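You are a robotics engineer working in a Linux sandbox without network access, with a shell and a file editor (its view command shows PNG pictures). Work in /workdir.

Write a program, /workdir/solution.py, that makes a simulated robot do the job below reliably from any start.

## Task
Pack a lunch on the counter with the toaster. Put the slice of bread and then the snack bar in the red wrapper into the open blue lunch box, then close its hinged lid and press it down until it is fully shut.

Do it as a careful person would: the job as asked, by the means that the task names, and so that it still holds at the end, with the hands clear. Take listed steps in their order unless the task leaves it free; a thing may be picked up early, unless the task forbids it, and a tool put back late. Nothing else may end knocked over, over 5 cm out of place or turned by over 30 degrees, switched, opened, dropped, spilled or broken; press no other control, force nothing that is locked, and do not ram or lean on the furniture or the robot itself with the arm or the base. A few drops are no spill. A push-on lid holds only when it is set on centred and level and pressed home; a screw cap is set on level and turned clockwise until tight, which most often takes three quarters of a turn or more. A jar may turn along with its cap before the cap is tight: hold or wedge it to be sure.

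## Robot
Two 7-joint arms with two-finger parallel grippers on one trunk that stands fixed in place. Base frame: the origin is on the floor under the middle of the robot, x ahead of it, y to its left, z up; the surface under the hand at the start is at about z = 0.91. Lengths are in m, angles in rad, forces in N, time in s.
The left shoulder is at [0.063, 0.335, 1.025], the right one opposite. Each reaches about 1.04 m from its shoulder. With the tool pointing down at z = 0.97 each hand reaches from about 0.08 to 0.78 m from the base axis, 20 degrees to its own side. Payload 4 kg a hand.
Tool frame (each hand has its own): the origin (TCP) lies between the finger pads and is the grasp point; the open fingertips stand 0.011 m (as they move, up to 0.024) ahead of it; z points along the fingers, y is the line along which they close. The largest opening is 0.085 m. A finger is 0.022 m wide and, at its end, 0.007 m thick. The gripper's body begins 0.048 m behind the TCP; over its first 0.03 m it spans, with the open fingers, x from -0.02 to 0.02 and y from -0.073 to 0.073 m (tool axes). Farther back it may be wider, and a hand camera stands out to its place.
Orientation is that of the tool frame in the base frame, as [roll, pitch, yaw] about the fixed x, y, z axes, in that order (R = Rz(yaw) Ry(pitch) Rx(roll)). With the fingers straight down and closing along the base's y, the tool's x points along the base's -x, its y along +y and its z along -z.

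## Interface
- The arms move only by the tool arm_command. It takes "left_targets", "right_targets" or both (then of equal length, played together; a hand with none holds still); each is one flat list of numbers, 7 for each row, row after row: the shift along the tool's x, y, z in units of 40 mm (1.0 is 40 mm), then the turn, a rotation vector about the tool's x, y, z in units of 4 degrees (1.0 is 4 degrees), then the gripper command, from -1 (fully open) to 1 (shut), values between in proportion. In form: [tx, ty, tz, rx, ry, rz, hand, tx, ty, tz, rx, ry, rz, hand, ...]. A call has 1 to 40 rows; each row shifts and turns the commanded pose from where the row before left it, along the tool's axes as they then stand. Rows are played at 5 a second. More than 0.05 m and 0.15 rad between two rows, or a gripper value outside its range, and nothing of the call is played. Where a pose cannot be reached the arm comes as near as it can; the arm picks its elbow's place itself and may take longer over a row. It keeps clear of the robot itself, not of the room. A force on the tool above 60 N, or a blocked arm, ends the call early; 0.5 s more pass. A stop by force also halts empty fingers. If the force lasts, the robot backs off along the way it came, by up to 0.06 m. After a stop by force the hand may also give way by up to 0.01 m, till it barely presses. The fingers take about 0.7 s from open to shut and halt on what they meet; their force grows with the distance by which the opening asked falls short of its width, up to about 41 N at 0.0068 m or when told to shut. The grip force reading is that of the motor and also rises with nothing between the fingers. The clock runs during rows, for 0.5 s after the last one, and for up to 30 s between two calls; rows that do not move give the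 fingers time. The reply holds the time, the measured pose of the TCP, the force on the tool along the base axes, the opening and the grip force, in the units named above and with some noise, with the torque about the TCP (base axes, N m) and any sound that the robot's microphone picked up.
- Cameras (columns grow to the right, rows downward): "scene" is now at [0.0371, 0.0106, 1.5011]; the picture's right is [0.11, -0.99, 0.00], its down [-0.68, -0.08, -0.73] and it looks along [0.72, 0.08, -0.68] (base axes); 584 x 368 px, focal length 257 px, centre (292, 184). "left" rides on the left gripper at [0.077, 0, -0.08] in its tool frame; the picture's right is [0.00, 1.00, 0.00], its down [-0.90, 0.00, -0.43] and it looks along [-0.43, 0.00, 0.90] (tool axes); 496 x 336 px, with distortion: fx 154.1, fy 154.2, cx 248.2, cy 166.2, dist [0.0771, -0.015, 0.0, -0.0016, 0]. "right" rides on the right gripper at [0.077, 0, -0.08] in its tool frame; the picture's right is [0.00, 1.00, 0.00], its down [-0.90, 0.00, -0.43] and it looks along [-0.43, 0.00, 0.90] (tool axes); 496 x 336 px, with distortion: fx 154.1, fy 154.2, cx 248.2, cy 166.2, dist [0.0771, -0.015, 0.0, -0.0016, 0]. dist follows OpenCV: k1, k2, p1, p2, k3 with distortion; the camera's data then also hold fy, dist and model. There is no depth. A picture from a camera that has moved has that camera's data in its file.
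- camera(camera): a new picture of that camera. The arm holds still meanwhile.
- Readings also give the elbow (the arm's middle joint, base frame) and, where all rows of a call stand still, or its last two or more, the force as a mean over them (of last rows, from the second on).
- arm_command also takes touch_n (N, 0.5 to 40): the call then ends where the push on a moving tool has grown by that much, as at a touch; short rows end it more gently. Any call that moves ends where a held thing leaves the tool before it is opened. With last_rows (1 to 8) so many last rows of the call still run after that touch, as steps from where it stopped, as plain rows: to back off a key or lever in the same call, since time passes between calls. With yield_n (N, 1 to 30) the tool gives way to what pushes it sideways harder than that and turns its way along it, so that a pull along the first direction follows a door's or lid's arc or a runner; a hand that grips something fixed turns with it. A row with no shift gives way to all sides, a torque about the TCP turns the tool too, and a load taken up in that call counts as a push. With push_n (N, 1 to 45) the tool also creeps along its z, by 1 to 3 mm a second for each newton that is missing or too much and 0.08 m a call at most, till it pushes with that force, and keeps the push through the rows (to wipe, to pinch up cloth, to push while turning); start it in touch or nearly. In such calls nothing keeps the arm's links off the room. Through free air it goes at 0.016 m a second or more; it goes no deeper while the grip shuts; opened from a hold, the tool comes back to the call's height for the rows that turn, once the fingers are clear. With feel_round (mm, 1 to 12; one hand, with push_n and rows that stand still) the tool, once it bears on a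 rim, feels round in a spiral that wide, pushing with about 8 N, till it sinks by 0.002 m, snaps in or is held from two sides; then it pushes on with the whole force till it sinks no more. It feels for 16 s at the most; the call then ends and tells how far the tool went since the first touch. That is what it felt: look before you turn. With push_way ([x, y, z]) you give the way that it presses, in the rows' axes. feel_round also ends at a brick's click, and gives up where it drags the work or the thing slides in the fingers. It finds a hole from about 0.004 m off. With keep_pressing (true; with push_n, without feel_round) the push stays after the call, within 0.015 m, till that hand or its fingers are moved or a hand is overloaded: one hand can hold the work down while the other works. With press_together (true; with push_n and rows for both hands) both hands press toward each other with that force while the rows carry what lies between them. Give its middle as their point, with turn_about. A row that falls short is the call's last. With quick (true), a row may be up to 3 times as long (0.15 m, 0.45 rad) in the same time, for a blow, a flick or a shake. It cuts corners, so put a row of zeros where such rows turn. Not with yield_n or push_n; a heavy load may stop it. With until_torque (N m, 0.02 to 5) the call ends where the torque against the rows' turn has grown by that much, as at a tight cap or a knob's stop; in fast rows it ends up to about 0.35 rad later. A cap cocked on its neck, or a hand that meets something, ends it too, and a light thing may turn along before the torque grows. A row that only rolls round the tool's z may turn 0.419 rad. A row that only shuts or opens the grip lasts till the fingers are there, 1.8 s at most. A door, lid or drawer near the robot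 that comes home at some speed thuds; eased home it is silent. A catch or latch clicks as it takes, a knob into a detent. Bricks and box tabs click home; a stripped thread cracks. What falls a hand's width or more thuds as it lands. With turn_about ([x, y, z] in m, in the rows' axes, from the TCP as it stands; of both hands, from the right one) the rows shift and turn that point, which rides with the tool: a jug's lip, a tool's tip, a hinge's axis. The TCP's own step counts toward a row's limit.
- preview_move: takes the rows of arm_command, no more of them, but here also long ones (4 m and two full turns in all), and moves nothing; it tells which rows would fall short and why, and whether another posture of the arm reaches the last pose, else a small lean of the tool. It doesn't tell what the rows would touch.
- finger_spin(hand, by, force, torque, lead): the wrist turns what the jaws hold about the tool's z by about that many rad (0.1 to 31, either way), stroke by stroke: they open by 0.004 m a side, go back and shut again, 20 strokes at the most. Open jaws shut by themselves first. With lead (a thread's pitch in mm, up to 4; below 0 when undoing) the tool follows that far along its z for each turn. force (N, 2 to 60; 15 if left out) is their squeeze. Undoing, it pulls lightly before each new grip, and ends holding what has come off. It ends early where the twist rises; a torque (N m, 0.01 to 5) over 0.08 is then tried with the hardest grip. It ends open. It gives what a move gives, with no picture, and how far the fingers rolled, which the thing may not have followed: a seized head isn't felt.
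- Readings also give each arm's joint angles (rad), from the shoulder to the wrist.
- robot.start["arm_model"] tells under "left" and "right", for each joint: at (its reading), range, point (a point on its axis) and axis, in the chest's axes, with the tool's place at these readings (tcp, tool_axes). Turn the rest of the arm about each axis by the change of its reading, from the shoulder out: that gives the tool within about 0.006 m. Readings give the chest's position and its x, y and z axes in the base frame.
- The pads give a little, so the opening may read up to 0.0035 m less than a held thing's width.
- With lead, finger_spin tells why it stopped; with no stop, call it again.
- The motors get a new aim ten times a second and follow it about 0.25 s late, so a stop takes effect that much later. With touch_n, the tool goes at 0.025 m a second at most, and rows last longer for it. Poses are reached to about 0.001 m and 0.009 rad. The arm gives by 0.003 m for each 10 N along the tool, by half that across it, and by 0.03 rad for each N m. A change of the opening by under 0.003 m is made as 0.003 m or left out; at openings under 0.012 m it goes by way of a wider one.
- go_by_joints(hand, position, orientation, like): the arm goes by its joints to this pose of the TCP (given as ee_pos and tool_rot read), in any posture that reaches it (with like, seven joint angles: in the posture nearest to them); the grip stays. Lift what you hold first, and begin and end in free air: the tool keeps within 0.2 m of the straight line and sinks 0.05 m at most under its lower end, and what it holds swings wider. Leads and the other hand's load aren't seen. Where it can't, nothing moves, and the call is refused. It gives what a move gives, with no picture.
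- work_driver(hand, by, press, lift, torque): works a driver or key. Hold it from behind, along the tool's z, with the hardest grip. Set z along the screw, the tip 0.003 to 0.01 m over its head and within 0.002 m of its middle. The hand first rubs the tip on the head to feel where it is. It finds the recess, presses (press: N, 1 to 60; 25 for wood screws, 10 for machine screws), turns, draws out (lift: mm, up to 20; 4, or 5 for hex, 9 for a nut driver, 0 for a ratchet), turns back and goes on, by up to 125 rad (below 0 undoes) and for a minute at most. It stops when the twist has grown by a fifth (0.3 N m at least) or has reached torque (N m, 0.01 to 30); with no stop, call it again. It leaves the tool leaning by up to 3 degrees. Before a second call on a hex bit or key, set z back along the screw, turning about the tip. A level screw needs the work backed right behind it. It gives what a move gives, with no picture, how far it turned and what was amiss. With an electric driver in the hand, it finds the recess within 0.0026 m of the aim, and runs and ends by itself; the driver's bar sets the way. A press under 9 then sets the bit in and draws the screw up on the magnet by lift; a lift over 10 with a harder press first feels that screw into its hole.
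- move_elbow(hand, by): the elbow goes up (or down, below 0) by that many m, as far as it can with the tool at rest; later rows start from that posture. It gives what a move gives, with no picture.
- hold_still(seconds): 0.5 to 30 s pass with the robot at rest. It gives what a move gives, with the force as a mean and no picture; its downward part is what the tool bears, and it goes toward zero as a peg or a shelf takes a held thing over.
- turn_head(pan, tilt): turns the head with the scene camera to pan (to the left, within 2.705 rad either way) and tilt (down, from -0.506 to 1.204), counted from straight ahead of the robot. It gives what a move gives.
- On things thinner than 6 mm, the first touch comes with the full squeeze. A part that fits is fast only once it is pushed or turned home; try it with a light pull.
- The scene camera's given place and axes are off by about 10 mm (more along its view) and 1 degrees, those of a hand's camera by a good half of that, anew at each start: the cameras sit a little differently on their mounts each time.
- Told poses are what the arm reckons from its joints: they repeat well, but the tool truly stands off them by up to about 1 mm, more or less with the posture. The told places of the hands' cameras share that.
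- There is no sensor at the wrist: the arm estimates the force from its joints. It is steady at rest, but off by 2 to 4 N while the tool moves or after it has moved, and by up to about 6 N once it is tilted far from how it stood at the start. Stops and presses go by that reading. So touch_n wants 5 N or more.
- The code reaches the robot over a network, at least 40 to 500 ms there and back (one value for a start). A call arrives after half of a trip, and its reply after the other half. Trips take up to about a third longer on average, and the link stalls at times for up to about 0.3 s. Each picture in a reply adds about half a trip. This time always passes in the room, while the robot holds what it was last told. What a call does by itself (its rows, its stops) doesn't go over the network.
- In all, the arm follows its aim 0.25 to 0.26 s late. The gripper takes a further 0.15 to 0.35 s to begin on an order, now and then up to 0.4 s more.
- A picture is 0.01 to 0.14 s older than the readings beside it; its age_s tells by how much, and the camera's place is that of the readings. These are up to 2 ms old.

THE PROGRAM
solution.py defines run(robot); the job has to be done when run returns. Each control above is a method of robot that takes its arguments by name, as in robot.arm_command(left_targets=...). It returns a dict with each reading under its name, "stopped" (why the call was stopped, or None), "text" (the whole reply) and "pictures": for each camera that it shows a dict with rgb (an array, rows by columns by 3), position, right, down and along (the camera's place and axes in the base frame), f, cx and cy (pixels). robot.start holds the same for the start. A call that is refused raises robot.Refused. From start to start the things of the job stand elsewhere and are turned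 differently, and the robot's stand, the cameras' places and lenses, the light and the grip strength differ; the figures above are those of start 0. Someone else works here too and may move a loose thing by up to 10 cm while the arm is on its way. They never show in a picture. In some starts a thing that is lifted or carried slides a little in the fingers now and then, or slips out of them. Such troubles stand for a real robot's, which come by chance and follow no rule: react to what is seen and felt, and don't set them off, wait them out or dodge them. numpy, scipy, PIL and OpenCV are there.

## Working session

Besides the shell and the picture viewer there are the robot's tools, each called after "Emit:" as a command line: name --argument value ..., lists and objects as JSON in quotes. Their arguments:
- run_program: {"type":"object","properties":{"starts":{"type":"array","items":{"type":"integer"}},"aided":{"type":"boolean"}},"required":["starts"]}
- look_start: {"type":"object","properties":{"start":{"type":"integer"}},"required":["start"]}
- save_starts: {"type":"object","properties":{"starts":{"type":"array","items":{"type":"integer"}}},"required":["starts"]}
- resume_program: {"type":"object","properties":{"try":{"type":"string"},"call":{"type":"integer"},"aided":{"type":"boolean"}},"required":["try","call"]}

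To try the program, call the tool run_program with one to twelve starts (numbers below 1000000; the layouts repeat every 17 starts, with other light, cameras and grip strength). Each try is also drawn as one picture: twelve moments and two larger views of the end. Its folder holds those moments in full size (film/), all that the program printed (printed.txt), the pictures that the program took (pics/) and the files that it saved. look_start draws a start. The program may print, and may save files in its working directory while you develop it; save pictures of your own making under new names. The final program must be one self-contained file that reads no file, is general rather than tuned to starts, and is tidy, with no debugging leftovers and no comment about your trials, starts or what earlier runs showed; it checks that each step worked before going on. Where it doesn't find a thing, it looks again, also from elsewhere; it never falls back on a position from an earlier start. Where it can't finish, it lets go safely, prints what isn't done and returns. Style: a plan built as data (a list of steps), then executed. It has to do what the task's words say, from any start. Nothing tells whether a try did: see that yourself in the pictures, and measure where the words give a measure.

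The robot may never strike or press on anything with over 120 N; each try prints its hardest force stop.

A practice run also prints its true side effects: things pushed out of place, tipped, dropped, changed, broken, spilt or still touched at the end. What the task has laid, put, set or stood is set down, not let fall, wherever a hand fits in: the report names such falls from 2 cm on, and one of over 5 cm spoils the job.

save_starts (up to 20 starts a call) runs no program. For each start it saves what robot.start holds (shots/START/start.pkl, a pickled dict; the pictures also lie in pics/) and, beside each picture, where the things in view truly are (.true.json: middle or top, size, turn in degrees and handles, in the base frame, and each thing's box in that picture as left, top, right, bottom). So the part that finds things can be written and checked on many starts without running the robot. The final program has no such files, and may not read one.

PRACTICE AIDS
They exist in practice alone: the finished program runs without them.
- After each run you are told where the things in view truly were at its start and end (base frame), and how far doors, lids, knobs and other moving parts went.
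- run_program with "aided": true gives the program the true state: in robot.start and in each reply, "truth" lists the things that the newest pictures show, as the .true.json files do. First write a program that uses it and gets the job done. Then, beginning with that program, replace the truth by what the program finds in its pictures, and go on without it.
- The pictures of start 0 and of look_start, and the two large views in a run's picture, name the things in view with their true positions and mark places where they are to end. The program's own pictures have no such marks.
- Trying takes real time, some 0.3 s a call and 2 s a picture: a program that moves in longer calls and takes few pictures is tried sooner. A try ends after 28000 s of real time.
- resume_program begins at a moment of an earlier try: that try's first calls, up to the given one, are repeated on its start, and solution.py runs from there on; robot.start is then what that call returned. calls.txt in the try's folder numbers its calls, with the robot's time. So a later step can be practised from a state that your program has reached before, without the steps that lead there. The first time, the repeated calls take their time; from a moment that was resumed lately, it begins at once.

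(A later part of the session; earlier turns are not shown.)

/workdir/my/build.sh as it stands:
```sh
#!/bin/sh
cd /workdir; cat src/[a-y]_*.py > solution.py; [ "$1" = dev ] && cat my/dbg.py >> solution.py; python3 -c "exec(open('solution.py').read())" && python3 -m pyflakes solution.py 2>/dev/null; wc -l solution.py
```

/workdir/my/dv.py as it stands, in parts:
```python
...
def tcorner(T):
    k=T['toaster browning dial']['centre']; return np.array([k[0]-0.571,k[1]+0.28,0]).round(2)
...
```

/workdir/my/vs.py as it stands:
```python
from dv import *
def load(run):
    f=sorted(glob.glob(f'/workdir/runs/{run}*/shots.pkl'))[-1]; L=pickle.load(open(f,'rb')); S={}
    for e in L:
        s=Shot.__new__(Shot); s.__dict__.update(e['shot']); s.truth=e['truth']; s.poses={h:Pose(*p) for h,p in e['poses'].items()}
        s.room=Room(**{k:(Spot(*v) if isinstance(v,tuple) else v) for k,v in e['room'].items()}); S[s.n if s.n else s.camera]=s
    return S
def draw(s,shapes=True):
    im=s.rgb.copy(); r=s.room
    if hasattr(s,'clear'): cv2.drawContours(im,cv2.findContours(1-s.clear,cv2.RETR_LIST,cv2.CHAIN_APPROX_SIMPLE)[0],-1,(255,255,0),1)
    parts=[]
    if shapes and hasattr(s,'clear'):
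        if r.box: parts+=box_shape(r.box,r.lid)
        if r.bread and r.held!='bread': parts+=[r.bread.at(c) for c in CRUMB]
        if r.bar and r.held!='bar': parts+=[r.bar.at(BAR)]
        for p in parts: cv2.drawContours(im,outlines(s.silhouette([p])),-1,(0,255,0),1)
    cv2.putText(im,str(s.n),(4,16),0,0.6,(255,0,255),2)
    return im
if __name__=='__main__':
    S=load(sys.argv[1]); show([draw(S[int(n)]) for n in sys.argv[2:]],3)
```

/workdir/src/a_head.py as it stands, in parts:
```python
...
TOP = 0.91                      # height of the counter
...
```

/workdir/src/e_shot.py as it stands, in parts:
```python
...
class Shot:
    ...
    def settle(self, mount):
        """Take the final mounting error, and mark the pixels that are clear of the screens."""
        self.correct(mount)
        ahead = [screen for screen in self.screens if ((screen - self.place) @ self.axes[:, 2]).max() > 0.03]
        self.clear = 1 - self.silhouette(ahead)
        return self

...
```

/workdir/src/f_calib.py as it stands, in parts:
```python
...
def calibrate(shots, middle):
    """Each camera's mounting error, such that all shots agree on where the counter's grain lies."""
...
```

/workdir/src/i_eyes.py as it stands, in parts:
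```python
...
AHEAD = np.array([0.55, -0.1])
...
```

```bash
cd /workdir && cat src/c_motion.py src/b_arm.py
```

```text
# ---------------------------------------------------------------- planning and playing motions

LEFT_TOOL = "left the tool"     # in the reply to a move that lost what it held


@dataclass
class Leg:
    """A stretch of the tool's way."""
    name: str
    goals: list
    step: float = 0.03          # m for each row
    touches: tuple = ()         # solids that the pads and the load may touch
    load: np.ndarray = None     # balls (x, y, z, radius; tool axes) of what is held or dragged
    solids: list = None         # in place of the room's solids, where those move along
    roams: bool = False         # any clear way to the goal will do, turning about the vertical


@dataclass
class Motion:
    """One way of doing something: a hand, its first pose, and the legs from there."""
    hand: str
    start: Pose
    legs: list
    cost: float = 0.0
    grip: tuple = None          # how the hand holds what the motion picks up
    spare: float = 0.003        # the least gap that the hand has to keep
    posture: np.ndarray = None

    def part(self, *names):
        return [leg for leg in self.legs if leg.name in names]

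    def undoing(self, *names):
        """The legs that lead back from the end of the named ones to the start."""
        legs = [replace(leg, goals=leg.goals[::-1]) for leg in self.part(*names)[::-1]]
        return legs + [replace(legs[-1], goals=[self.start])]

    def moved(self, old, new, names=None):
        """The motion with the named legs (or all) taken along from one spot to another."""
        def along(pose):
            return Pose(new.at(old.local(pose.place)), new.axes @ old.axes.T @ pose.axes, pose.width)

        return replace(self, legs=[replace(leg, goals=[along(goal) for goal in leg.goals])
                                   if names is None or leg.name in names else leg for leg in self.legs])


def shortfall(value, wanted):
    """0 at or above the wanted value, rising to 1 at zero."""
    return np.clip(1 - value / wanted, 0, None) ** 2


def find_way(start, goal, gaps_at, wanted, bounds, rng, attempts):
    """Stops that lead to the goal on straight lines along which every gap stays wide enough, or None.

    A gap that is narrow at one of the ends only has to widen with the distance from there.
    """
    ends = np.array([start, goal])
    end_gaps = gaps_at(ends) - 0.003

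    def furthest(a, b):
        states = np.linspace(a, b, int(np.abs(b - a).sum() / 0.05) + 2)
        from_ends = np.abs(states[:, None] - ends).max(2, keepdims=True)
        wide = (gaps_at(states) >= np.minimum((end_gaps + 0.05 * from_ends).min(1), wanted)).all(1)
        return b if wide.all() else states[wide.argmin() * 2 // 3]

    def free(a, b):
        return furthest(a, b) is b

    if free(start, goal):
        return [goal]
    trees = [[[start]], [[goal]]]
    for attempt in range(attempts):
        growing, other = trees[attempt % 2], trees[1 - attempt % 2]
        aim = start + (goal - start) * rng.uniform() + rng.normal(0, 0.3 + attempt / 500, len(start))
        aim = np.clip(aim, *bounds)
        branch = min(growing, key=lambda way: np.linalg.norm(way[-1] - aim))
        aim = furthest(branch[-1], branch[-1] + (aim - branch[-1]) / max(1, np.abs(aim - branch[-1]).max() / 0.6))
        if np.abs(aim - branch[-1]).max() < 0.06:
            continue
        growing.append(branch + [aim])
        meeting = min(other, key=lambda way: np.linalg.norm(way[-1] - aim))
        if free(aim, meeting[-1]):
            way = (growing[-1] + meeting[::-1])[::1 if attempt % 2 == 0 else -1]
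            stops, i = [], 0
            while i < len(way) - 1:
                i = next(j for j in range(len(way) - 1, i, -1) if j == i + 1 or free(way[i], way[j]))
                stops.append(way[i])
            return stops
    return None


def tool_gaps(places, axes, hand, leg, solids):
    """For each pose of the tool, the gaps from the hand and its load to what they may not touch."""
    untouched = [solid for solid in solids if solid.name not in leg.touches]
    groups = [(hand[..., :PAD_BALLS, :], untouched), (hand[..., PAD_BALLS:, :], solids)]
    groups += [] if leg.load is None else [(leg.load, untouched)]
    found = [gaps(places[:, None] + balls[..., :3] @ axes.transpose(0, 2, 1), balls[..., 3], near)
             for balls, near in groups]
    if leg.load is not None and not leg.roams:
        found[2] += np.maximum(0, 0.006 - found[2][0])
    return np.hstack(found)


class Body:
    """The robot's two arms: picks motions that fit the room, and plays them."""

    def __init__(self, robot, room):
        self.robot, self.room = robot, room
        self.reading = robot.start
        self.arms = {hand: Arm(robot.start, hand) for hand in HANDS}
        self.width = {hand: min(robot.start[hand + "_width"], OPEN) for hand in HANDS}
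        self.carrying = None        # the motion that picked up what is held
        self.clicks = 0
        self.rng = np.random.default_rng(0)
        head = np.array(robot.start["pictures"]["scene"]["position"])
        self.trunk = [block("robot", head, np.eye(3), (-0.2, -0.07, -0.05), (0, 0.07, 0.05), 0.04),
                      rod("robot", np.array([-0.08, 0, 1.0]), np.array([-0.08, 0, head[2]]), 0.035),
                      rod("robot", np.array([-0.12, 0, 0.7]), np.array([-0.12, 0, 1.0]), 0.08),
                      block("robot", np.zeros(3), np.eye(3), (-0.4, -0.5, 0), (0.2, 0.5, 0.78)),
                      block("behind", np.zeros(3), np.eye(3), (-2, -2, 0), (-0.4, 2, 3))]

    def pose(self, hand):
        axes = Rotation.from_euler("xyz", self.reading[hand + "_tool_rot"]).as_matrix()
        return Pose(np.array(self.reading[hand + "_ee_pos"]), axes, self.width[hand])

    def posture(self, hand):
        return np.array(self.reading[hand + "_joint angles"])

    def holds(self, hand):
        return self.room.held is not None and hand == self.carrying.hand

    def is_parked(self, hand):
        return self.arms[hand].apart(self.posture(hand), Arm.PARKED) < 0.04

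    def robot_solids(self, hand, other_parked=True):
        other = HANDS[1 - HANDS.index(hand)]
        arm = self.arms[other]
        return self.trunk + arm.solids(Arm.PARKED if other_parked else self.posture(other))

    # -- choosing

    def insist(self, motions, purpose, **options):
        motion = self.choose(motions, **options)
        if motion is None:
            raise Setback(f"there is no clear way to {purpose}")
        return motion

    def choose(self, motions, from_here=False, patience=8, room=None):
        """The cheapest of the motions that the arm can follow with room to spare, or None."""
        room, best, tried, fitting = (room or self.room).solids(), None, 0, []
        for motion in motions:
            keys = [motion.start] + [goal for leg in motion.legs for goal in leg.goals]
            places, axes = np.array([pose.place for pose in keys]), np.array([pose.axes for pose in keys])
            if self.arms[motion.hand].spare_reach(places, axes).min() > 0:
                fitting.append(replace(motion, cost=motion.cost + 0.3 * self.is_parked(motion.hand)))
        fitting.sort(key=lambda motion: motion.cost)
        for motion in fitting:
            bound = best.cost if best else np.inf
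            if motion.cost >= bound or best and tried >= patience:
                break
            motion = self.rate_tool(motion, room)
            if motion.cost < bound:
                motion = self.rate_arm(self.with_detours(motion, room), room, from_here)
                best, tried = motion if motion.cost < bound else best, tried + 1
        return best

    def rate_tool(self, motion, room):
        """Add the cost of the hand's and its load's nearness to things."""
        robot = self.robot_solids(motion.hand) + [self.arms[motion.hand].foot()]
        pose, cost = motion.start, motion.cost
        for leg in motion.legs or [Leg("stay", [motion.start])]:
            way = [pose] + (leg.goals if leg.roams else interpolate(pose, leg.goals, 0.02))
            gap = tool_gaps(np.array([p.place for p in way]), np.array([p.axes for p in way]),
                            np.array([hand_balls(p.width) for p in way]), leg, (leg.solids or room) + robot)[1:].min()
            if gap < motion.spare:
                return replace(motion, cost=np.inf)
            pose, cost = way[-1], cost + shortfall(gap, motion.spare + 0.017)
        return replace(motion, cost=cost)

    def with_detours(self, motion, room):
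        """Give each roaming leg a clear way; places count in units of 0.25 m, beside the turn in rad."""
        arm, start, legs, cost = self.arms[motion.hand], motion.start, [], motion.cost
        solids = room + self.robot_solids(motion.hand) + [arm.foot()]
        for leg in motion.legs:
            goal = leg.goals[-1]
            if leg.roams:
                def turned(states):
                    return states[:, :3] / 4, Rotation.from_rotvec(states[:, 3:] * UP).as_matrix() @ start.axes

                def gaps_at(states):
                    places, axes = turned(states)
                    wrists = (places - arm.wrist_back * axes[..., 2])[:, None]
                    return np.column_stack([tool_gaps(places, axes, hand_balls(goal.width), leg, solids),
                                            gaps(wrists, arm.LINK_RADIUS, solids),
                                            arm.spare_reach(places, axes) + 0.02])

                first = np.append(4 * start.place, 0)
                last = np.append(4 * goal.place, Rotation.from_matrix(goal.axes @ start.axes.T).as_rotvec()[2])
                bounds = np.minimum(first, last) - (0.1, 1, 0, 0.5), np.maximum(first, last) + (0.5, 1.2, 0.7, 0.5)
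                stops = find_way(first, last, gaps_at, 0.022, bounds, self.rng, 160)
                if stops is None:
                    return replace(motion, cost=np.inf)
                vias = [Pose(place, axes, goal.width) for place, axes in zip(*turned(np.array(stops)))]
                leg = replace(leg, goals=vias[:-1] + [goal])
                cost += 0.2 * np.linalg.norm(np.diff([first, *stops], axis=0), axis=1).sum()
            start = goal
            legs.append(leg)
        return replace(motion, legs=legs, cost=cost)

    def rate_arm(self, motion, room, from_here):
        """Find the posture from which the arm follows the motion most easily, and add its cost."""
        if not np.isfinite(motion.cost):
            return motion
        arm, now = self.arms[motion.hand], self.posture(motion.hand)
        poses = [motion.start] + interpolate(motion.start, [goal for leg in motion.legs for goal in leg.goals], 0.02)
        firsts = now[None] if from_here else arm.postures(motion.start, now, self.rng)
        track, alive = [firsts], np.arange(len(firsts))
        for pose in poses:
            if not len(alive):
                return replace(motion, cost=np.inf)
            before = track[-1][alive]
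            q, error = arm.solve(before, pose, 3)
            track.append(track[-1].copy())
            track[-1][alive] = q
            alive = alive[(error < 0.002) & (arm.margin(q) > 0.1) & (np.abs(q - before).max(1) < 0.4)]
        if not len(alive):
            return replace(motion, cost=np.inf)
        track = np.array(track)[:, alive]
        solids = room + self.robot_solids(motion.hand)
        gap = arm.link_gaps(track[::2].reshape(-1, 7), solids).min(1).reshape(-1, len(alive)).min(0)
        costs = (2 * shortfall(arm.margin(track).min(0), 0.45) + 2 * shortfall(gap, 0.06)
                 + 0.15 * np.abs(track[0] - now).max(1) + 0.03 * np.abs(track[0] - now).sum(1)
                 + 0.02 * np.abs(np.diff(track, axis=0)).sum((0, 2)))
        costs[gap < motion.spare + 0.007] = np.inf
        return replace(motion, cost=motion.cost + costs.min(), posture=track[0, costs.argmin()])

    # -- moving

    def travel(self, hand, goal):
        """Go through free air to a posture, planning afresh wherever the arm does not take the planned way."""
        arm, solids = self.arms[hand], self.room.solids() + self.robot_solids(hand, other_parked=False)
        balls = hand_balls(self.width[hand])
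        for stride, gap in ((0.7, 0.035), (0.4, 0.028), (0.25, 0.022), (0.25, 0.022)):
            stops = find_way(self.posture(hand), goal, lambda q: arm.gaps(q, balls, solids), gap,
                             (arm.low + 0.15, arm.high - 0.15), self.rng, 1200)
            if stops is None:
                self.back_off(hand)
            elif all(self.swing(hand, stop, stride) for stop in stops):
                return
        raise Setback("the arm found no free way")

    def swing(self, hand, goal, stride):
        """Turn the joints evenly to a posture, in strides; tell whether the arm came there."""
        arm, now = self.arms[hand], self.posture(hand)
        for q in np.linspace(now, goal, int(np.ceil(np.abs(goal - now).max() / stride)) + 1)[1:]:
            tcp, tool = arm.forward(q[None])[:2]
            try:
                self.reading = self.robot.go_by_joints(
                    hand=hand, position=tcp[0].tolist(), like=q.tolist(),
                    orientation=Rotation.from_matrix(tool[0]).as_euler("xyz").tolist())
            except self.robot.Refused:
                return False
            if self.reading["stopped"]:
                raise Setback(f"the arm did not arrive: {self.reading['stopped']}")
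            if arm.apart(self.posture(hand), q) > 0.04:
                return False
        return True

    def park(self, hand):
        if not self.is_parked(hand):
            self.travel(hand, Arm.PARKED)

    def reach(self, motion):
        """Bring the hand to the first pose of a motion, with the other arm out of the way."""
        hand = motion.hand
        self.park(HANDS[1 - HANDS.index(hand)])
        if np.abs(motion.posture - self.posture(hand)).max() > 0.12:
            self.travel(hand, motion.posture)
        now = self.pose(hand)
        if (now.width != motion.start.width or np.linalg.norm(now.place - motion.start.place) > 0.001
                or np.linalg.norm(turn_between(now.axes, motion.start.axes)) > 0.01):
            self.follow(hand, Leg("start", [motion.start] * 2))

    def send(self, hand, poses, **options):
        """Play up to 40 poses as rows and return the reply; a hand that holds something keeps its grip."""
        rows, before = [], self.pose(hand)
        for pose in poses:
            pose = pose._replace(width=before.width) if self.holds(hand) else pose
            rows += [*(before.axes.T @ (pose.place - before.place) / 0.04),
                     *(turn_between(before.axes, pose.axes) / (4 * DEG)),
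                     np.clip(1 - 2 * pose.width / OPEN, -1, 1)]
            before = pose
        try:
            self.reading = self.robot.arm_command(**{hand + "_targets": [float(x) for x in rows]}, **options)
        except self.robot.Refused as refusal:
            raise Setback(f"a move was refused: {refusal}")
        self.width[hand] = before.width
        self.clicks += "heard: click" in self.reading["text"]
        return self.reading

    def grasp(self, motion):
        """Close the jaws no further than it takes to feel the thing; tell whether it is felt."""
        hand = motion.hand
        for width in (width for width in motion.grip.WIDTHS if width <= self.width[hand]):
            if width < self.width[hand]:
                self.jaws(hand, width)
            readings = [self.robot.hold_still(seconds=0.5) for _ in range(3)]
            if motion.grip.is_felt(*np.mean([(r[hand + "_width"], r[hand + "_grasp_force"]) for r in readings], 0)):
                return True
        return False

    def check_hold(self):
        """Raise a Setback, with the jaws open, if what was held is felt no more."""
        name, self.room.held = self.room.held, None
        if not self.grasp(self.carrying):
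            setattr(self.room, name, None)
            self.jaws(self.carrying.hand, 0.05)
            raise Setback(f"the {name} slipped out of the fingers")
        self.room.held = name

    def follow(self, hand, *legs, **options):
        """Play legs to their end, or raise a Setback; a stop for a thing that was not really lost is passed over."""
        poses = [self.pose(hand)]
        for leg in legs:
            poses += interpolate(poses[-1], leg.goals, leg.step)
        poses, false_alarms = poses[1:], 0
        while poses:
            part = poses[:40]
            stopped, now = self.send(hand, part, **options)["stopped"], self.pose(hand)
            if stopped and self.holds(hand):
                self.check_hold()
            if stopped and LEFT_TOOL in stopped and false_alarms < 6:
                row = min(map(int, re.findall(r"row (\d+)", stopped)), default=len(part))
                poses, false_alarms = interpolate(now, [poses[row - 1]], legs[-1].step) + poses[row:], false_alarms + 1
            elif (stopped or np.linalg.norm(now.place - part[-1].place) > 0.005
                  or np.linalg.norm(turn_between(now.axes, part[-1].axes)) > 0.05):
                raise Setback(f"the move '{legs[-1].name}' ended early: {stopped}")
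            else:
                poses = poses[40:]

    def back_off(self, hand):
        """Move a hand that stands close to things the way that gains most room and runs into nothing."""
        pose, arm = self.pose(hand), self.arms[hand]
        balls, solids = hand_balls(pose.width), self.room.solids() + self.robot_solids(hand, other_parked=False)
        if self.holds(hand):
            balls = np.vstack([balls, self.carrying.grip.load()])

        def crowding(shift):
            track = [self.posture(hand)[None]]
            for part in np.linspace(0, 1, 8)[1:]:
                track.append(arm.solve(track[-1], pose.shifted(part * shift), 3)[0])
            along = arm.gaps(np.vstack(track), balls, solids)
            if (along < np.minimum(along[0] - 0.003, 0.008)).any():
                return np.inf
            strained = min(arm.spare_reach((pose.place + shift)[None], pose.axes[None]), arm.margin(track[-1])) < 0
            return shortfall(along, 0.035).sum() + 10 * strained[0]

        ways = [length * unit(up * UP - back * pose.axes[:, 2] + aside * heading(azimuth))
                for length, up, back, aside, azimuth in product((0.07, 0.03), (0, 1), (0, 1), (0, 1), AZIMUTHS[::2])
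                if aside or (up or back) and not azimuth]
        shift = min([np.zeros(3)] + ways, key=crowding)
        for _ in range(3 * shift.any()):
            if not self.send(hand, interpolate(self.pose(hand), [pose.shifted(shift)], 0.01))["stopped"]:
                break

    def jaws(self, hand, width):
        """Set the opening and return what it then reads."""
        return self.send(hand, [self.pose(hand)._replace(width=width)] * 4)[hand + "_width"]


# ---------------------------------------------------------------- the arms

PAD_BALLS = 16


@lru_cache
def hand_balls(width):
    """Balls (x, y, z, radius; tool axes) that cover the hand; the first PAD_BALLS are the pads."""
    face, end = width / 2, float(fingertip(width))
    swing = np.arcsin(0.0375 / 0.0571) - np.arcsin((face - 0.005) / 0.0571)
    knuckle = (0.0306 + 0.0315 * np.cos(swing), -0.084 + 0.0315 * np.sin(swing))
    pads = [(0.0075, face + 0.0035, end - 0.004, 0.004), (0.007, face + 0.004, end - 0.013, 0.005),
            (0.006, face + 0.005, end - 0.023, 0.006), (0.005, face + 0.007, end - 0.034, 0.008)]
    links = [(0.007, face + 0.014, end - 0.046, 0.012), (0.007, face + 0.022, end - 0.054, 0.011),
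             (0.006, (face + 0.024 + knuckle[0]) / 2, (end - 0.054 + knuckle[1]) / 2, 0.012),
             (0.006, *knuckle, 0.012), (0.0, 0.022, -0.07, 0.022)]
    balls = [(sx * x, sy * y, z, r) for x, y, z, r in pads + links for sx in (-1, 1) for sy in (-1, 1)]
    balls += [(0, 0, z, 0.048) for z in (-0.12, -0.16, -0.2, -0.24)]
    balls += [(0.082, y, -0.097, 0.027) for y in (-0.045, -0.015, 0.015, 0.045)]
    return np.array(balls + [(0.052, 0, -0.12, 0.028)])


class Arm:
    """Kinematics of one arm, for many postures at once."""
    LINK_RADIUS = 0.055
    PARKED = np.array([-1.25, 0.25, 0, 1.2, 0, 1.69, 1.5])      # swung out to the side

    def __init__(self, start, hand):
        model = start["arm_model"][hand]
        chest, to_base = np.array(start["chest position"]), np.array(start["chest axes"]).T
        self.first = np.array(model["at"])
        self.low, self.high = np.array(model["range"]).T
        self.points = chest + np.array(model["point"]) @ to_base.T
        self.axes = unit(np.array(model["axis"]) @ to_base.T)
        self.tcp = chest + to_base @ model["tcp"]
        self.tool = Rotation.from_matrix(to_base @ np.array(model["tool_axes"]).T).as_matrix()
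        self.cross = -np.cross(self.axes[:, None], np.eye(3))
        self.shoulder = self.points[1]
        self.wrist_back = np.linalg.norm(self.points[5] - self.tcp)

    def forward(self, q):
        """TCP, tool axes, and the points and axes of the joints."""
        angles = (q - self.first)[..., None, None]
        turns = np.eye(3) + np.sin(angles) * self.cross + (1 - np.cos(angles)) * (self.cross @ self.cross)
        frames = [turns[:, 0]]
        for i in range(1, 7):
            frames.append(frames[-1] @ turns[:, i])
        frames = np.stack(frames, 1)
        links = np.diff(np.vstack([self.points, self.tcp]), axis=0)
        ends = self.points[0] + np.cumsum(np.einsum("njab,jb->nja", frames, links), axis=1)
        points = np.concatenate([np.broadcast_to(self.points[0], (len(q), 1, 3)), ends[:, :-1]], 1)
        return ends[:, -1], frames[:, -1] @ self.tool, points, np.einsum("njab,jb->nja", frames, self.axes)

    def solve(self, q, pose, rounds):
        """Least joint changes that bring postures to a pose, and the error that was left."""
        for _ in range(rounds):
            tcp, tool, points, axes = self.forward(q)
            turn = Rotation.from_matrix(pose.axes @ tool.transpose(0, 2, 1)).as_rotvec()
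            error = np.hstack([pose.place - tcp, 0.3 * turn])
            rates = np.concatenate([np.cross(axes, tcp[:, None] - points), 0.3 * axes], 2)
            square = rates.transpose(0, 2, 1) @ rates + 1e-4 * np.eye(6)
            change = (rates @ np.linalg.solve(square, error[..., None]))[..., 0]
            q = q + change / np.maximum(1, np.abs(change).max(1, keepdims=True) / 0.5)
        return q, np.linalg.norm(error, axis=1)

    def apart(self, a, b):
        """How far the elbow or the hand of one posture is from that of another."""
        tcp, tool, points, _ = self.forward(np.array([a, b]))
        marks = np.stack([points[:, 3], points[:, 5], tcp, tcp + 0.1 * tool[..., 0]], 1)
        return np.linalg.norm(marks[0] - marks[1], axis=1).max()

    def margin(self, q):
        return np.minimum(q - self.low, self.high - q).min(-1)

    def postures(self, pose, near, rng):
        """Distinct postures that reach a pose; the one that `near` leads to comes first."""
        seeds = np.vstack([near, rng.uniform(self.low, self.high, (90, 7))])
        q, error = self.solve(seeds, pose, 25)
        q = wrap(q)
        kept = []
        for posture in q[(error < 5e-4) & (self.margin(q) > 0.1)]:
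            if all(np.abs(posture - other).max() > 0.25 for other in kept):
                kept.append(posture)
        return np.array(kept).reshape(-1, 7)

    def spare_reach(self, places, axes):
        """How far the wrist is within its reach, for each pose of the tool."""
        stretch = np.linalg.norm(places - self.wrist_back * axes[..., 2] - self.shoulder, axis=1)
        return np.minimum(stretch - 0.26, 0.728 - stretch)

    def link_gaps(self, q, solids):
        """For each posture, the gap from the arm's links to each solid."""
        points = self.forward(q)[2]
        parts = np.linspace(0.2, 1, 5)[:, None]
        balls = [points[:, None, a] * (1 - parts) + points[:, None, b] * parts for a, b in ((1, 3), (3, 5))]
        return gaps(np.concatenate(balls, 1), self.LINK_RADIUS, solids)

    def gaps(self, q, balls, solids):
        """For each posture, the gaps to each solid from the balls of the hand and from the links."""
        tcp, tool = self.forward(q)[:2]
        points = tcp[:, None] + balls[:, :3] @ tool.transpose(0, 2, 1)
        return np.hstack([gaps(points, balls[:, 3], solids + [self.foot()]), self.link_gaps(q, solids)])

    def foot(self):
        return rod("robot", self.shoulder - 0.3 * UP, self.shoulder, self.LINK_RADIUS + 0.03)

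    def solids(self, q):
        """The arm in one posture, as the other arm has to keep clear of it."""
        tcp, _, points, _ = self.forward(q[None])
        joints = [points[0, 1], points[0, 3], points[0, 5], tcp[0]]
        return [self.foot()] + [rod("robot", a, b, 0.1) for a, b in zip(joints, joints[1:])]
```

```bash
cd /workdir && cat src/h_moves.py my/dbg.py my/tv.sh my/rs.py; ls runs | tail -60
```

```text
# ---------------------------------------------------------------- the ways of doing each thing

ROLLS = np.array([0, 90, -90, 180]) * DEG
HAND_CAMERA = np.array([0.077, 0.0, -0.08])
OVERHANG = 0.037                # of the slice beyond the counter's edge, when it is taken
SLICE_GRIP, BAR_GRIP = 0.010, 0.031
UNDER = ("counter", "hob")


def attitudes(pitches):
    """(cost, tool axes) for tools pitched down at these angles; the first angle is the best."""
    for pitch, azimuth in product(pitches, AZIMUTHS):
        for roll in ROLLS[:1] if pitch == 90 else ROLLS:
            yield abs(pitch - pitches[0]) / 100, pointing(azimuth, pitch * DEG, roll)


def level_tips():
    """(cost, tool axes) for hands whose fingertips stand at one height."""
    return [(cost, axes) for cost, axes in attitudes((90, 75, 62, 50)) if abs(axes[2, 1]) < 0.01]


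def carried(pose, points, radius):
    """Balls round points, in the axes of the tool that carries them."""
    return np.column_stack([(points - pose.place) @ pose.axes, np.full(len(points), radius)])


def lookouts(room, points, distance, avoid=()):
    """Poses from which a hand camera looks down on the points, away from camera places already used."""
    middle, solids = points.mean(0), [s for s in room.solids() if s.name in ("lid", "toaster")]
    for (cost, axes), farther, aside in product(attitudes((75, 60, 45, 30)), (0, -0.05, 0.06, 0.12), (0, 0.07)):
        pose = Pose(middle - aside * axes[:, 0], axes, OPEN).backed(distance + farther)
        eye = pose.place + axes @ HAND_CAMERA
        rays = points[:, None] + np.linspace(0.1, 1, 20)[:, None] * (eye - points[:, None])
        hidden = (gaps(rays, 0, solids).min(1) < 0).mean()
        cost += 4 * hidden + 3 * (1 - unit(eye - middle)[2]) + 3 * (abs(farther) + aside)
        if hidden < 0.4 and all(np.linalg.norm(eye - place) > 0.08 for place in avoid):
            yield from (Motion(hand, pose, [], cost, spare=0.025) for hand in HANDS)


def drags(bread, goal, depth, ends, leads=(0,)):
    """Ways to slide the slice to a spot with two fingertips on top of it, set a lead ahead of its middle.

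    `ends` holds (cost, tool axes) for how the hand may stand at the goal.
    """
    turn, along = wrap(goal.yaw - bread.yaw), goal.local(bread.place)
    cover = np.array(list(product(np.linspace(-0.043, 0.043, 4), np.linspace(-0.039, 0.039, 4), [0.0])))
    onward, touches = unit((goal.place - bread.place) * (1, 1, 0) + 1e-6), UNDER + ("bread",)
    for (cost, axes), lead, via in product(ends, leads, (None, (along[0], 0, 0), (0, along[1], 0))):
        def tips(place, part):
            height = bread.place[2] + BREAD_SIZE[2] - depth + 0.011 * abs(axes[2, 0])
            return by_tips(np.append(place[:2], height) + lead * onward, spin(UP, turn * (part - 1)) @ axes, 0.045)

        first, last = tips(bread.place, 0), tips(goal.place, 1)
        middle = tips(bread.place + (goal.place - bread.place) / 3, 0) if via is None else tips(goal.at(via), 0)
        legs = [Leg("lower", [first.shifted(0.008 * UP)], 0.015, touches),
                Leg("touch", [first], 0.003, touches),
                Leg("drag", [middle, last], 0.006, touches, carried(first, bread.at(cover), 0.014)),
                Leg("rise", [last.shifted(0.01 * UP), last.shifted(0.01 * UP).backed(0.07)], 0.015, touches)]
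        start = first.shifted(0.03 * UP).backed(0.04)
        yield from (Motion(hand, start, legs, cost + 0.3 * (via is not None)) for hand in HANDS)


def edge_drags(bread, goal, depth):
    """Drags with the fingertips about abreast, so that both stay clear of the overhang."""
    ends = [(3 * cost + abs(axes[0, 1]), goal.axes @ axes) for cost, axes in level_tips() if abs(axes[0, 1]) < 0.6]
    return drags(bread, goal, depth, ends)


def easing_drags(bread, box, depth):
    """Drags that bring the slice to the middle of the box, square to its walls."""
    goal = Spot(box.place, bread.yaw - wrap(bread.yaw - box.yaw, np.pi / 2))
    return drags(bread, goal, depth, level_tips(), (0.015, 0.03))


def edgewise(bread, corner):
    """The middle of the slice's end that faces the robot, and the azimuth from there into the slice."""
    azimuth = corner.yaw + wrap(bread.yaw - corner.yaw, np.pi)
    return bread.place - heading(azimuth) * BREAD_SIZE[0] / 2, azimuth


class SliceGrip(NamedTuple):
    """The slice held by its faces: the hand is rolled to one side, skewed about the pads' normal and set aside."""
    roll: float
    skew: float
    aside: float
    WIDTHS = (SLICE_GRIP, 0.0083, 0.0066)
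    DEPTH, SPAN = 0.026, BREAD_SIZE[0] - 0.004
    SAG = 0.013                 # how far the slice draws back along the lower pad as it is raised

    @staticmethod
    def is_felt(width, force):
        return force > 1.3

    def pose(self, far, azimuth, slope, pitch, width):
        """The hand when the slice rises at a slope from its far edge; the pads are at a pitch."""
        square = pointing(azimuth, pitch * DEG, self.roll)
        near = far - self.SPAN * pointing(azimuth, slope * DEG)[:, 2]
        tip = near + self.DEPTH * square[:, 2] + self.aside * heading(azimuth + np.pi / 2)
        return by_lower_tip(tip, square @ spin((0, 1, 0), self.skew), width)

    def spot(self, pose):
        """Where the slice will lie when it is let go from a pose."""
        ahead = pose.axes @ spin((0, 1, 0), -self.skew)[:, 2]
        return Spot(np.append(pose.place[:2] + 0.01 * ahead[:2], FLOOR), np.arctan2(ahead[1], ahead[0]))

    def load(self):
        """Balls round the slice as it hangs from the fingers."""
        points = product([-0.012], (-0.034, 0, 0.034), np.linspace(0.02, self.SPAN - 0.016, 3))
        return carried(self.pose(np.zeros(3), 0, 75, 50, SLICE_GRIP), np.array(list(points)), 0.021)


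def lays(grip, box, floor):
    """(cost, legs) for ways to carry the slice to the box and lay it down along its floor."""
    for end, steeper in product((0, np.pi), (0, 8)):
        azimuth = box.yaw + end
        far = box.place + 0.078 * heading(azimuth) + (floor - TOP) * UP

        def at(slope, pitch, width):
            return grip.pose(far, azimuth, slope, pitch + steeper, width)

        over, flat = at(70, 45, SLICE_GRIP).shifted(0.068 * UP), at(17, 65, 0.045)
        drawn = flat.shifted(-0.024 * heading(azimuth))
        yield steeper / 12, [
            Leg("carry", [over], 0.02, ("bread",), grip.load(), roams=True),
            Leg("lower", [at(slope, 55, SLICE_GRIP) for slope in range(70, 40, -5)], 0.008, UNDER),
            Leg("open", [at(45, 55, width) for width in np.linspace(0.016, 0.045, 6)], 0.02, UNDER),
            Leg("flatten", [at(45 - 2.8 * i, 55 + i, 0.045) for i in range(1, 11)], 0.02, UNDER),
            Leg("draw", [drawn], 0.004, UNDER),
            Leg("leave", [drawn.backed(0.07)], 0.015, UNDER)]


def scoops(room, bread):
    """Ways to take the overhanging slice, each with a way on into the box."""
    near, azimuth = edgewise(bread, room.corner)
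    far = near + SliceGrip.SPAN * heading(azimuth)
    normal, _, ahead = pointing(azimuth, 45 * DEG).T
    others = replace(room, bread=None).solids()
    for roll, skew, aside in product((-90 * DEG, 90 * DEG), np.arange(-21, 22, 7) * DEG, (0, 0.012, -0.012)):
        grip = SliceGrip(roll, skew, aside)

        def at(slope, width):
            return grip.pose(far, azimuth, slope, 45, width).shifted(grip.SAG * ahead)

        under = at(0, 0.065).shifted(-0.008 * normal)
        clear = at(35, SLICE_GRIP).shifted(0.05 * UP + 0.04 * heading(azimuth))
        widths = (*np.linspace(0.059, 0.018, 8), *[SLICE_GRIP] * 5)
        legs = [Leg("enter", [under], 0.01, solids=others),
                Leg("lift", [at(slope, 0.065) for slope in np.linspace(3, 35, 12)], 0.02, solids=others),
                Leg("close", [at(35, width) for width in widths], 0.02, UNDER, solids=others),
                Leg("clear", [clear], 0.01, UNDER, solids=others)]
        for (cost, onward), hand in product(lays(grip, room.box, FLOOR), HANDS):
            yield Motion(hand, under.shifted(-0.06 * ahead), legs + onward, cost + 2 * abs(skew) + 50 * abs(aside), grip)


class BarGrip(NamedTuple):
    """The bar held by its sides: the middle of its foot and its axes, in the tool's axes."""
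    place: np.ndarray
    axes: np.ndarray
    WIDTHS = (BAR_GRIP,)

    @staticmethod
    def is_felt(width, force):
        return force > 3 and width < BAR_SIZE[1] + 0.004

    def pose(self, spot, width=BAR_GRIP):
        axes = spot.axes @ self.axes.T
        return Pose(spot.place - axes @ self.place, axes, width)

    def spot(self, pose):
        along = pose.axes @ self.axes[:, 0]
        return Spot(pose.place + pose.axes @ self.place, np.arctan2(along[1], along[0]))

    def load(self):
        points = np.array([(x, 0, 0.0105) for x in np.linspace(-0.046, 0.046, 5)])
        return np.column_stack([self.place + points @ self.axes.T, np.full(5, 0.019)])


def set_downs(grip, goals):
    """(cost, legs) for ways to carry the bar to one of the goals, given as (cost, spot)."""
    for (cost, goal), end in product(goals, (0, np.pi)):
        down = grip.pose(Spot(goal.place, goal.yaw + end))
        opened, touches = down._replace(width=0.05), UNDER + ("bread", "bar")
        over = down.shifted((TOP + 0.07 - goal.place[2]) * UP)
        yield cost, [Leg("carry", [over], 0.02, ("bar",), grip.load(), roams=True),
                     Leg("lower", [down.shifted(0.012 * UP)], 0.01, touches, grip.load()),
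                     Leg("set", [down], 0.003, touches),
                     Leg("open", [down._replace(width=0.038)] * 3 + [opened] * 2, 0.02, touches),
                     Leg("leave", [opened.shifted(0.035 * UP), opened.shifted(0.035 * UP).backed(0.04)], 0.015, touches)]


def bar_picks(room, goals):
    """Ways to take the bar, each with a way on to one of the goals."""
    bar, touches = room.bar, UNDER + ("bar",) + ("bread",) * bool(room.bar.place[2] > TOP)
    for pitch, end, roll, along in product((90, 75, 60, 48), (0, np.pi), (0, np.pi), (0, 0.02, -0.02)):
        if pitch == 90 and roll:
            continue
        axes, slant = pointing(bar.yaw + end, pitch * DEG, roll), np.cos(pitch * DEG)
        tips = bar.at((along, 0, 0.0035 + 0.011 * slant)) + 0.008 * slant * heading(bar.yaw + end)
        shut = by_tips(tips, axes, BAR_SIZE[1])._replace(width=BAR_GRIP)
        around, lifted = shut._replace(width=0.054), shut.shifted(0.035 * UP)
        grip = BarGrip((bar.place - shut.place) @ axes, axes.T @ bar.axes)
        legs = [Leg("lower onto", [around.shifted(0.025 * UP)], 0.015, touches),
                Leg("straddle", [around], 0.005, touches),
                Leg("close", [shut._replace(width=0.04)] * 2 + [shut] * 4, 0.02, touches),
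                Leg("lift", [lifted], 0.008, touches)]
        start = around.shifted(0.04 * UP).backed(0.04)
        for (cost, onward), hand in product(set_downs(grip, goals), HANDS):
            yield Motion(hand, start, legs + onward, cost + (90 - pitch) / 100 + 25 * abs(along), grip)


def lid_pushes(room):
    """Ways to push the lid over with the shut fingertips from behind, at its middle or at its near end."""
    angles = np.linspace(room.lid, max(room.lid - 60 * DEG, 12 * DEG), 5)
    rooms = [replace(room, lid=angle - 8 * DEG).solids() for angle in angles]
    inward = lid_frame(room.box, room.lid)[1][:, 1]
    for azimuth, pitch, roll, aside, spare in product(
            (15, 0, -15, -45, -90, -135, -165, 180, 165), (45, 25, 60), ROLLS[:3], (0, 0.085), (0.035, 0.022)):
        axes = pointing(room.box.yaw + azimuth * DEG, pitch * DEG, roll)

        def behind(angle, gap):
            hinge, lid = lid_frame(room.box, angle)
            return by_tips(hinge + lid @ (-aside * np.cos(azimuth * DEG), -0.115, LID_DEPTH + gap), axes, SHUT)

        near, last = behind(room.lid, spare), behind(angles[-1], 0.01)
        legs = [Leg("enter", [near], 0.012)]
        legs += [Leg("push", [behind(angle, 0.01)], 0.007, ("lid",), None, solids)
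                 for angle, solids in zip(angles, rooms)]
        legs.append(Leg("leave", [last.shifted(0.03 * UP).backed(0.04)], 0.02, ("lid",), None, rooms[-1]))
        start = near.backed(0.05) if aside else near.shifted(-0.05 * inward)
        yield from (Motion(hand, start, legs, 3 * aside + abs(pitch - 45) / 100) for hand in HANDS)


def lid_presses(room):
    """Ways to set the shut fingertips on the lid, near its catch."""
    hinge, lid = lid_frame(room.box, room.lid)
    for cost, axes in attitudes((90, 78, 66, 55)):
        near = by_tips(hinge + lid @ (0, -0.12, LID_DEPTH + 0.014), axes, SHUT)
        legs = [Leg("lower", [near], 0.01, ("lid",)), Leg("press", [near.shifted(-0.02 * UP)], 0.01, ("lid",))]
        yield from (Motion(hand, near.backed(0.08), legs, 2 * cost) for hand in HANDS)



# ---- development only
import pickle as _pk, time as _tm
_LOG=[]; _T={}; _OUT=[]
_NAMES={'box':'lunch box','bread':'slice of bread','bar':'snack bar','fruit':'lime'}
def _say(*a): _OUT.append(' '.join(str(x) for x in a))
class _Proxy:
    def __init__(s,r): s.r=r; s.start=r.start; s.Refused=r.Refused; s.clock=0; s.n=0; s.q={}; s.arms={h:Arm(r.start,h) for h in HANDS}; s.note(r.start)
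    def note(s,rep):
        s.clock=rep.get('clock',s.clock)
        for t in rep.get('truth') or []:
            o=_T.get(t['name']); _T[t['name']]=t
    def __getattr__(s,k):
        def f(**kw):
            s.n+=1; t0=s.clock
            try: rep=getattr(s.r,k)(**kw)
            except s.Refused as e: _say(f'  #{s.n} REFUSED {k} {e}',np.round(s.q.get(kw.get('hand'),[]),2),np.round(kw.get('like',[]),2)); raise
            s.note(rep)
            if k=='go_by_joints':
                q=np.array(rep[kw['hand']+'_joint angles'])
                if s.arms[kw['hand']].apart(q,np.array(kw['like']))>0.03: _say(f'  #{s.n} joints {kw["hand"][0]} {s.clock-t0:.1f}s from',np.round(s.q.get(kw['hand'],[]),2),'like',np.round(kw['like'],2),'got',np.round(q,2))
            if k=='hold_still': _OUT[-1]+=' g%.4f/%.1f'%min((rep[h+'_width'],rep[h+'_grasp_force']) for h in HANDS)
            if k!='camera': s.q={h:rep[h+'_joint angles'] for h in HANDS}
            heard=[l for l in rep['text'].split('\n') if 'heard' in l]
            if rep.get('stopped') or heard: _say(f'  #{s.n} t{s.clock:.0f} {k} stop={rep.get("stopped")} {heard}')
            if 'push_n' in kw or 'touch_n' in kw:
                h='left' if 'left_targets' in kw else 'right'
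                _say(f'  #{s.n}',{a:b for a,b in kw.items() if a.endswith('_n')},np.round(rep[h+'_ee_pos'],4),np.round(rep[h+'_wrist_force'],1))
            return rep
        return f
def _wrap(cls,name,after):
    old=getattr(cls,name)
    def new(self,*a,**k):
        t=_tm.process_time(); r=old(self,*a,**k); after(self,r,_tm.process_time()-t,*a,**k); return r
    setattr(cls,name,new)
def _shot(e,r,dt,*a,**k):
    r.n=e.robot.n; _LOG.append(dict(shot={k:v for k,v in r.__dict__.items()},truth=dict(_T),room={k:(tuple(v) if isinstance(v,Spot) else v) for k,v in e.room.__dict__.items()},poses={h:tuple(e.body.pose(h)) for h in HANDS},q={h:e.body.posture(h) for h in HANDS}))
def _err(name,sp):
    t=_T.get(_NAMES[name])
    if not t or sp is None: return np.round(sp.place,3) if sp else ''
    d=(sp.place-t['centre'])[:2]*1000
    return f"err({d[0]:.0f},{d[1]:.0f}"+(f",{wrap(sp.yaw-t['yaw']*DEG,np.pi)/DEG:.0f}d" if 'yaw' in t and name!='fruit' else f' yaw{sp.yaw/DEG:.0f}')+')'
def _match(e,m,dt,name,shots,lids):
    _say(f'    see {name} {[getattr(s,"n",0) for s in shots][-2:]} o{m.overlap:.2f} v{m.in_view:.2f} {_err(name,m.spot)}'+(f' lid{m.lid/DEG:.0f}' if len(lids)>1 and m.lid is not None else ''),f'{dt:.0f}s' if dt>3 else '')
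def _insist(b,m,dt,ms,purpose,**k):
    z=m.start.axes[:,2]
    if 'look' not in purpose: _say(f'  plan {purpose}: {m.hand[0]} c{m.cost:.1f} az{np.arctan2(z[1],z[0])/DEG:.0f} p{-np.arcsin(z[2])/DEG:.0f}',np.round(m.start.place,3),np.round(m.grip,2) if isinstance(m.grip,SliceGrip) else '',f'{dt:.0f}s')
_wrap(Eyes,'shot',_shot); _wrap(Eyes,'match',_match); _wrap(Body,'insist',_insist)
_run=run
def _act(step):
    def act(job):
        _say(f'#{job.eyes.robot.n} t{job.eyes.robot.clock:.0f} {step.what}')
        try: step.act(job)
        except Setback as e: _say('  SETBACK',e); raise
        finally:
            _say('   truth',*[f"{k}{_T[v]['centre']}{_T[v].get('yaw','')}/{_T[v].get('tilt',_T[v].get('top_z'))}".replace(' ','') for k,v in _NAMES.items() if v in _T and k!='fruit'],'lid',_T.get('lunch box lid',{}).get('now'))
    return step._replace(act=act)
PLAN[:]=[_act(s) for s in PLAN]
def run(robot):
    try: _run(_Proxy(robot))
    finally:
        open('trace.txt','w').write('\n'.join(_OUT)+'\n'); _pk.dump(_LOG,open('shots.pkl','wb'))
_oback=Body.back_off
def _back(b,h):
    p=b.pose(h); n=b.robot.n; _oback(b,h)
    if b.robot.n>n: _say(f'  #{b.robot.n} back_off {h[0]}',np.round(p.place,3),np.round(b.pose(h).place-p.place,3))
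Body.back_off=_back
_osend=Body.send
def _send(b,h,poses,**o):
    r=_osend(b,h,poses,**o)
    if len(poses)==6 and poses[-1].width==BAR_GRIP: _say('    width',r[h+'_width'],r[h+'_grasp_force'])
    return r
Body.send=_send

_ofollow=Body.follow
def _follow(b,h,*legs,**o):
    for leg in legs:
        try: _ofollow(b,h,leg,**o)
        finally:
            g=b.carrying.grip if b.carrying else None; p=b.pose(h); t=_T.get('slice of bread')
            if t and 'corners' in t and p.width<0.066 and abs(p.axes[2,0])<0.5 and abs(p.axes[2,1])>0.25 and leg.name in('lift','close','clear','carry','lower','flatten','draw'):
                c=(np.array(t['corners'])-p.place)@p.axes*1000; c=c[np.argsort(c[:,2])]
                _say(f'      {leg.name} #{b.robot.n} slice',*[np.int32(np.round(x)) for x in c],'w',b.reading[h+'_width'],b.reading[h+'_grasp_force'])
            if g is not None and b.room.held=='bar' and 'snack bar' in _T:
                _say(f'      {leg.name} #{b.robot.n} bar off',np.round(((np.array(_T['snack bar']['centre'])-p.place)@p.axes-g.place-g.axes[:,2]*0.0105)*1000),_T['snack bar']['tilt'])
Body.follow=_follow

#!/bin/sh
# short view of traces
for f in /workdir/runs/$1/trace.txt; do echo "== $f"; python3 - $f <<'P'
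import sys,re
for l in open(sys.argv[1]):
    l=l.rstrip()
    m=re.match(r'\s+see (\w+) \S+( \S+)? o([\d.]+) v([\d.]+) (err\((-?\d+),(-?\d+))?',l)
    if m:
        o,v=float(m[3]),float(m[4])
        if m[5] and o>0.72 and max(abs(int(m[6])),abs(int(m[7])))<7: continue
        if o<0.6 and ',' in l.split(']')[0] and m[1]!='box': continue
    if l.startswith('   truth') and len(sys.argv)<3:
        if l==globals().get('last'): continue
        last=l
    if re.match(r'\s+(flatten|draw|lift) #\d+ slice',l) or 'touch_n' in l or l.startswith('    width'): continue
    print(l[:190].replace('; the commanded pose is now the measured one',''))
P
done
# resume harness: python3 rs.py RUN SHOT 'code using job, body, room, P' -> solution.py
import pickle,sys
from vs import *
run_,n,code=sys.argv[1],int(sys.argv[2]),sys.argv[3]
S=load(run_); s=S[n]; r=s.room
st=pickle.load(open(f"/workdir/shots/{int(run_.split('start')[1])%17}/start.pkl",'rb'))
mounts={}
for k,x in S.items():
    if isinstance(k,int) and k>32: mounts[x.camera]=np.r_[x.told_axes.T@(x.place-x.told_place),Rotation.from_matrix(x.told_axes.T@x.axes).as_rotvec()].tolist()
for c in HANDS: mounts.setdefault(c,[0]*6)
os.system('./build.sh dev')
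src=open('/workdir/solution.py').read()
sp=lambda v: f'Spot(array({v.place.tolist()}),{float(v.yaw)})' if isinstance(v,Spot) else repr(v if not isinstance(v,np.floating) else float(v))
src+=f'''
def run(robot):
    from numpy import array
    robot.start['arm_model']={st['arm_model']!r}
    robot.start['pictures']={{'scene':robot.camera(camera='scene')['pictures']['scene']}}
    P=_Proxy(robot); job=Job(P); body,room,eyes=job.body,job.room,job.eyes
    room.__dict__.update({', '.join(f'{k}={sp(v)}' for k,v in r.__dict__.items())})
    eyes.mounts={{k:array(v) for k,v in {mounts!r}.items()}}
    def rest():
        global Job
        J=Job; Job=lambda robot: job
        _run(P); Job=J
    try:
        exec({code!r},globals(),locals())
    finally:
        open('trace.txt','w').write('\\n'.join(_OUT)+'\\n'); _pk.dump(_LOG,open('shots.pkl','wb'))
'''
open('/workdir/solution.py','w').write(src)
013_start0
014_start0
015_start102
015_start105
016_start103
016_start104
016_start106
016_start107
016_start109
016_start110
016_start111
016_start113
017_start104
018_start0
019_start0
020_start1
020_start2
020_start3
020_start4
020_start5
020_start6
021_start10
021_start11
021_start3
021_start7
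021_start8
021_start9
022_start3
023_start3
024_start3
025_start3
026_start3
027_start10
027_start11
027_start3
027_start7
027_start8
027_start9
028_start8
029_start8
030_start10
030_start12
030_start13
030_start14
030_start15
030_start16
031_start119
031_start120
031_start121
031_start123
031_start124
031_start125
032_start136
032_start139
032_start141
032_start143
032_start145
032_start147
032_start149
032_start150
```

```bash
cd /workdir/my && cat > z13.py <<'E'
from vs import *
# cache calibrated survey shots
out={}
for f in sorted(glob.glob('/workdir/runs/0[123]*/shots.pkl')):
    run=f.split('/')[-2]
    try:
        S=load(run)
    except Exception as e: print(run,'x',e); continue
    V=[x for x in S.values() if x.room.corner is None]
    if len(V)!=9 or not hasattr(V[0],'screens'): print(run,len(V)); continue
    if not V[-1].truth: continue
    M,a,t=calibrate(V,AHEAD)
    for s in V: s.settle(M[s.camera])
    out[run]=([{k:v for k,v in s.__dict__.items() if k not in('room','poses')} for s in V],tcorner(V[-1].truth)+(0.328,0.16,TOP))
    print(run,a,t,end=' | ',flush=True)
pickle.dump(out,open('surveys.pkl','wb'))
E
OMP_NUM_THREADS=1 python3 z13.py
```

```text
019_start0 2211 2564 | 020_start1 1595 1953 | 020_start2 1887 2037 | 020_start3 1972 2234 | 020_start4 2093 2355 | 020_start5 2095 2337 | 021_start10 3
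021_start11 3
021_start3 3
021_start7 3
021_start8 3
021_start9 3
022_start3 1928 2210 | 027_start10 1888 2083 | 027_start11 1919 2122 | 027_start3 1965 2225 | 027_start7 1600 1867 | 027_start8 2318 2509 | 027_start9 1545 1764 | 028_start8 1
029_start8 1
030_start10 1899 2076 | 030_start12 1545 1683 | 030_start13 1563 1879 | 030_start14 2319 2615 | 030_start15 1879 2107 | 030_start16 2323 2737 | 031_start119 2177 2385 | 031_start120 1651 1928 | 031_start121 1922 2138 | 031_start123 2191 2408 | 031_start124 2243 2514 | 031_start125 1563 1795 | 032_start136 2359 2720 | 032_start139 1836 1948 | 032_start141 2161 2371 | 032_start143 1588 1829 | 032_start145 1630 1872 | 032_start147 1818 1977 | 032_start149 1582 1810 | 032_start150 2350 2552 | 
```

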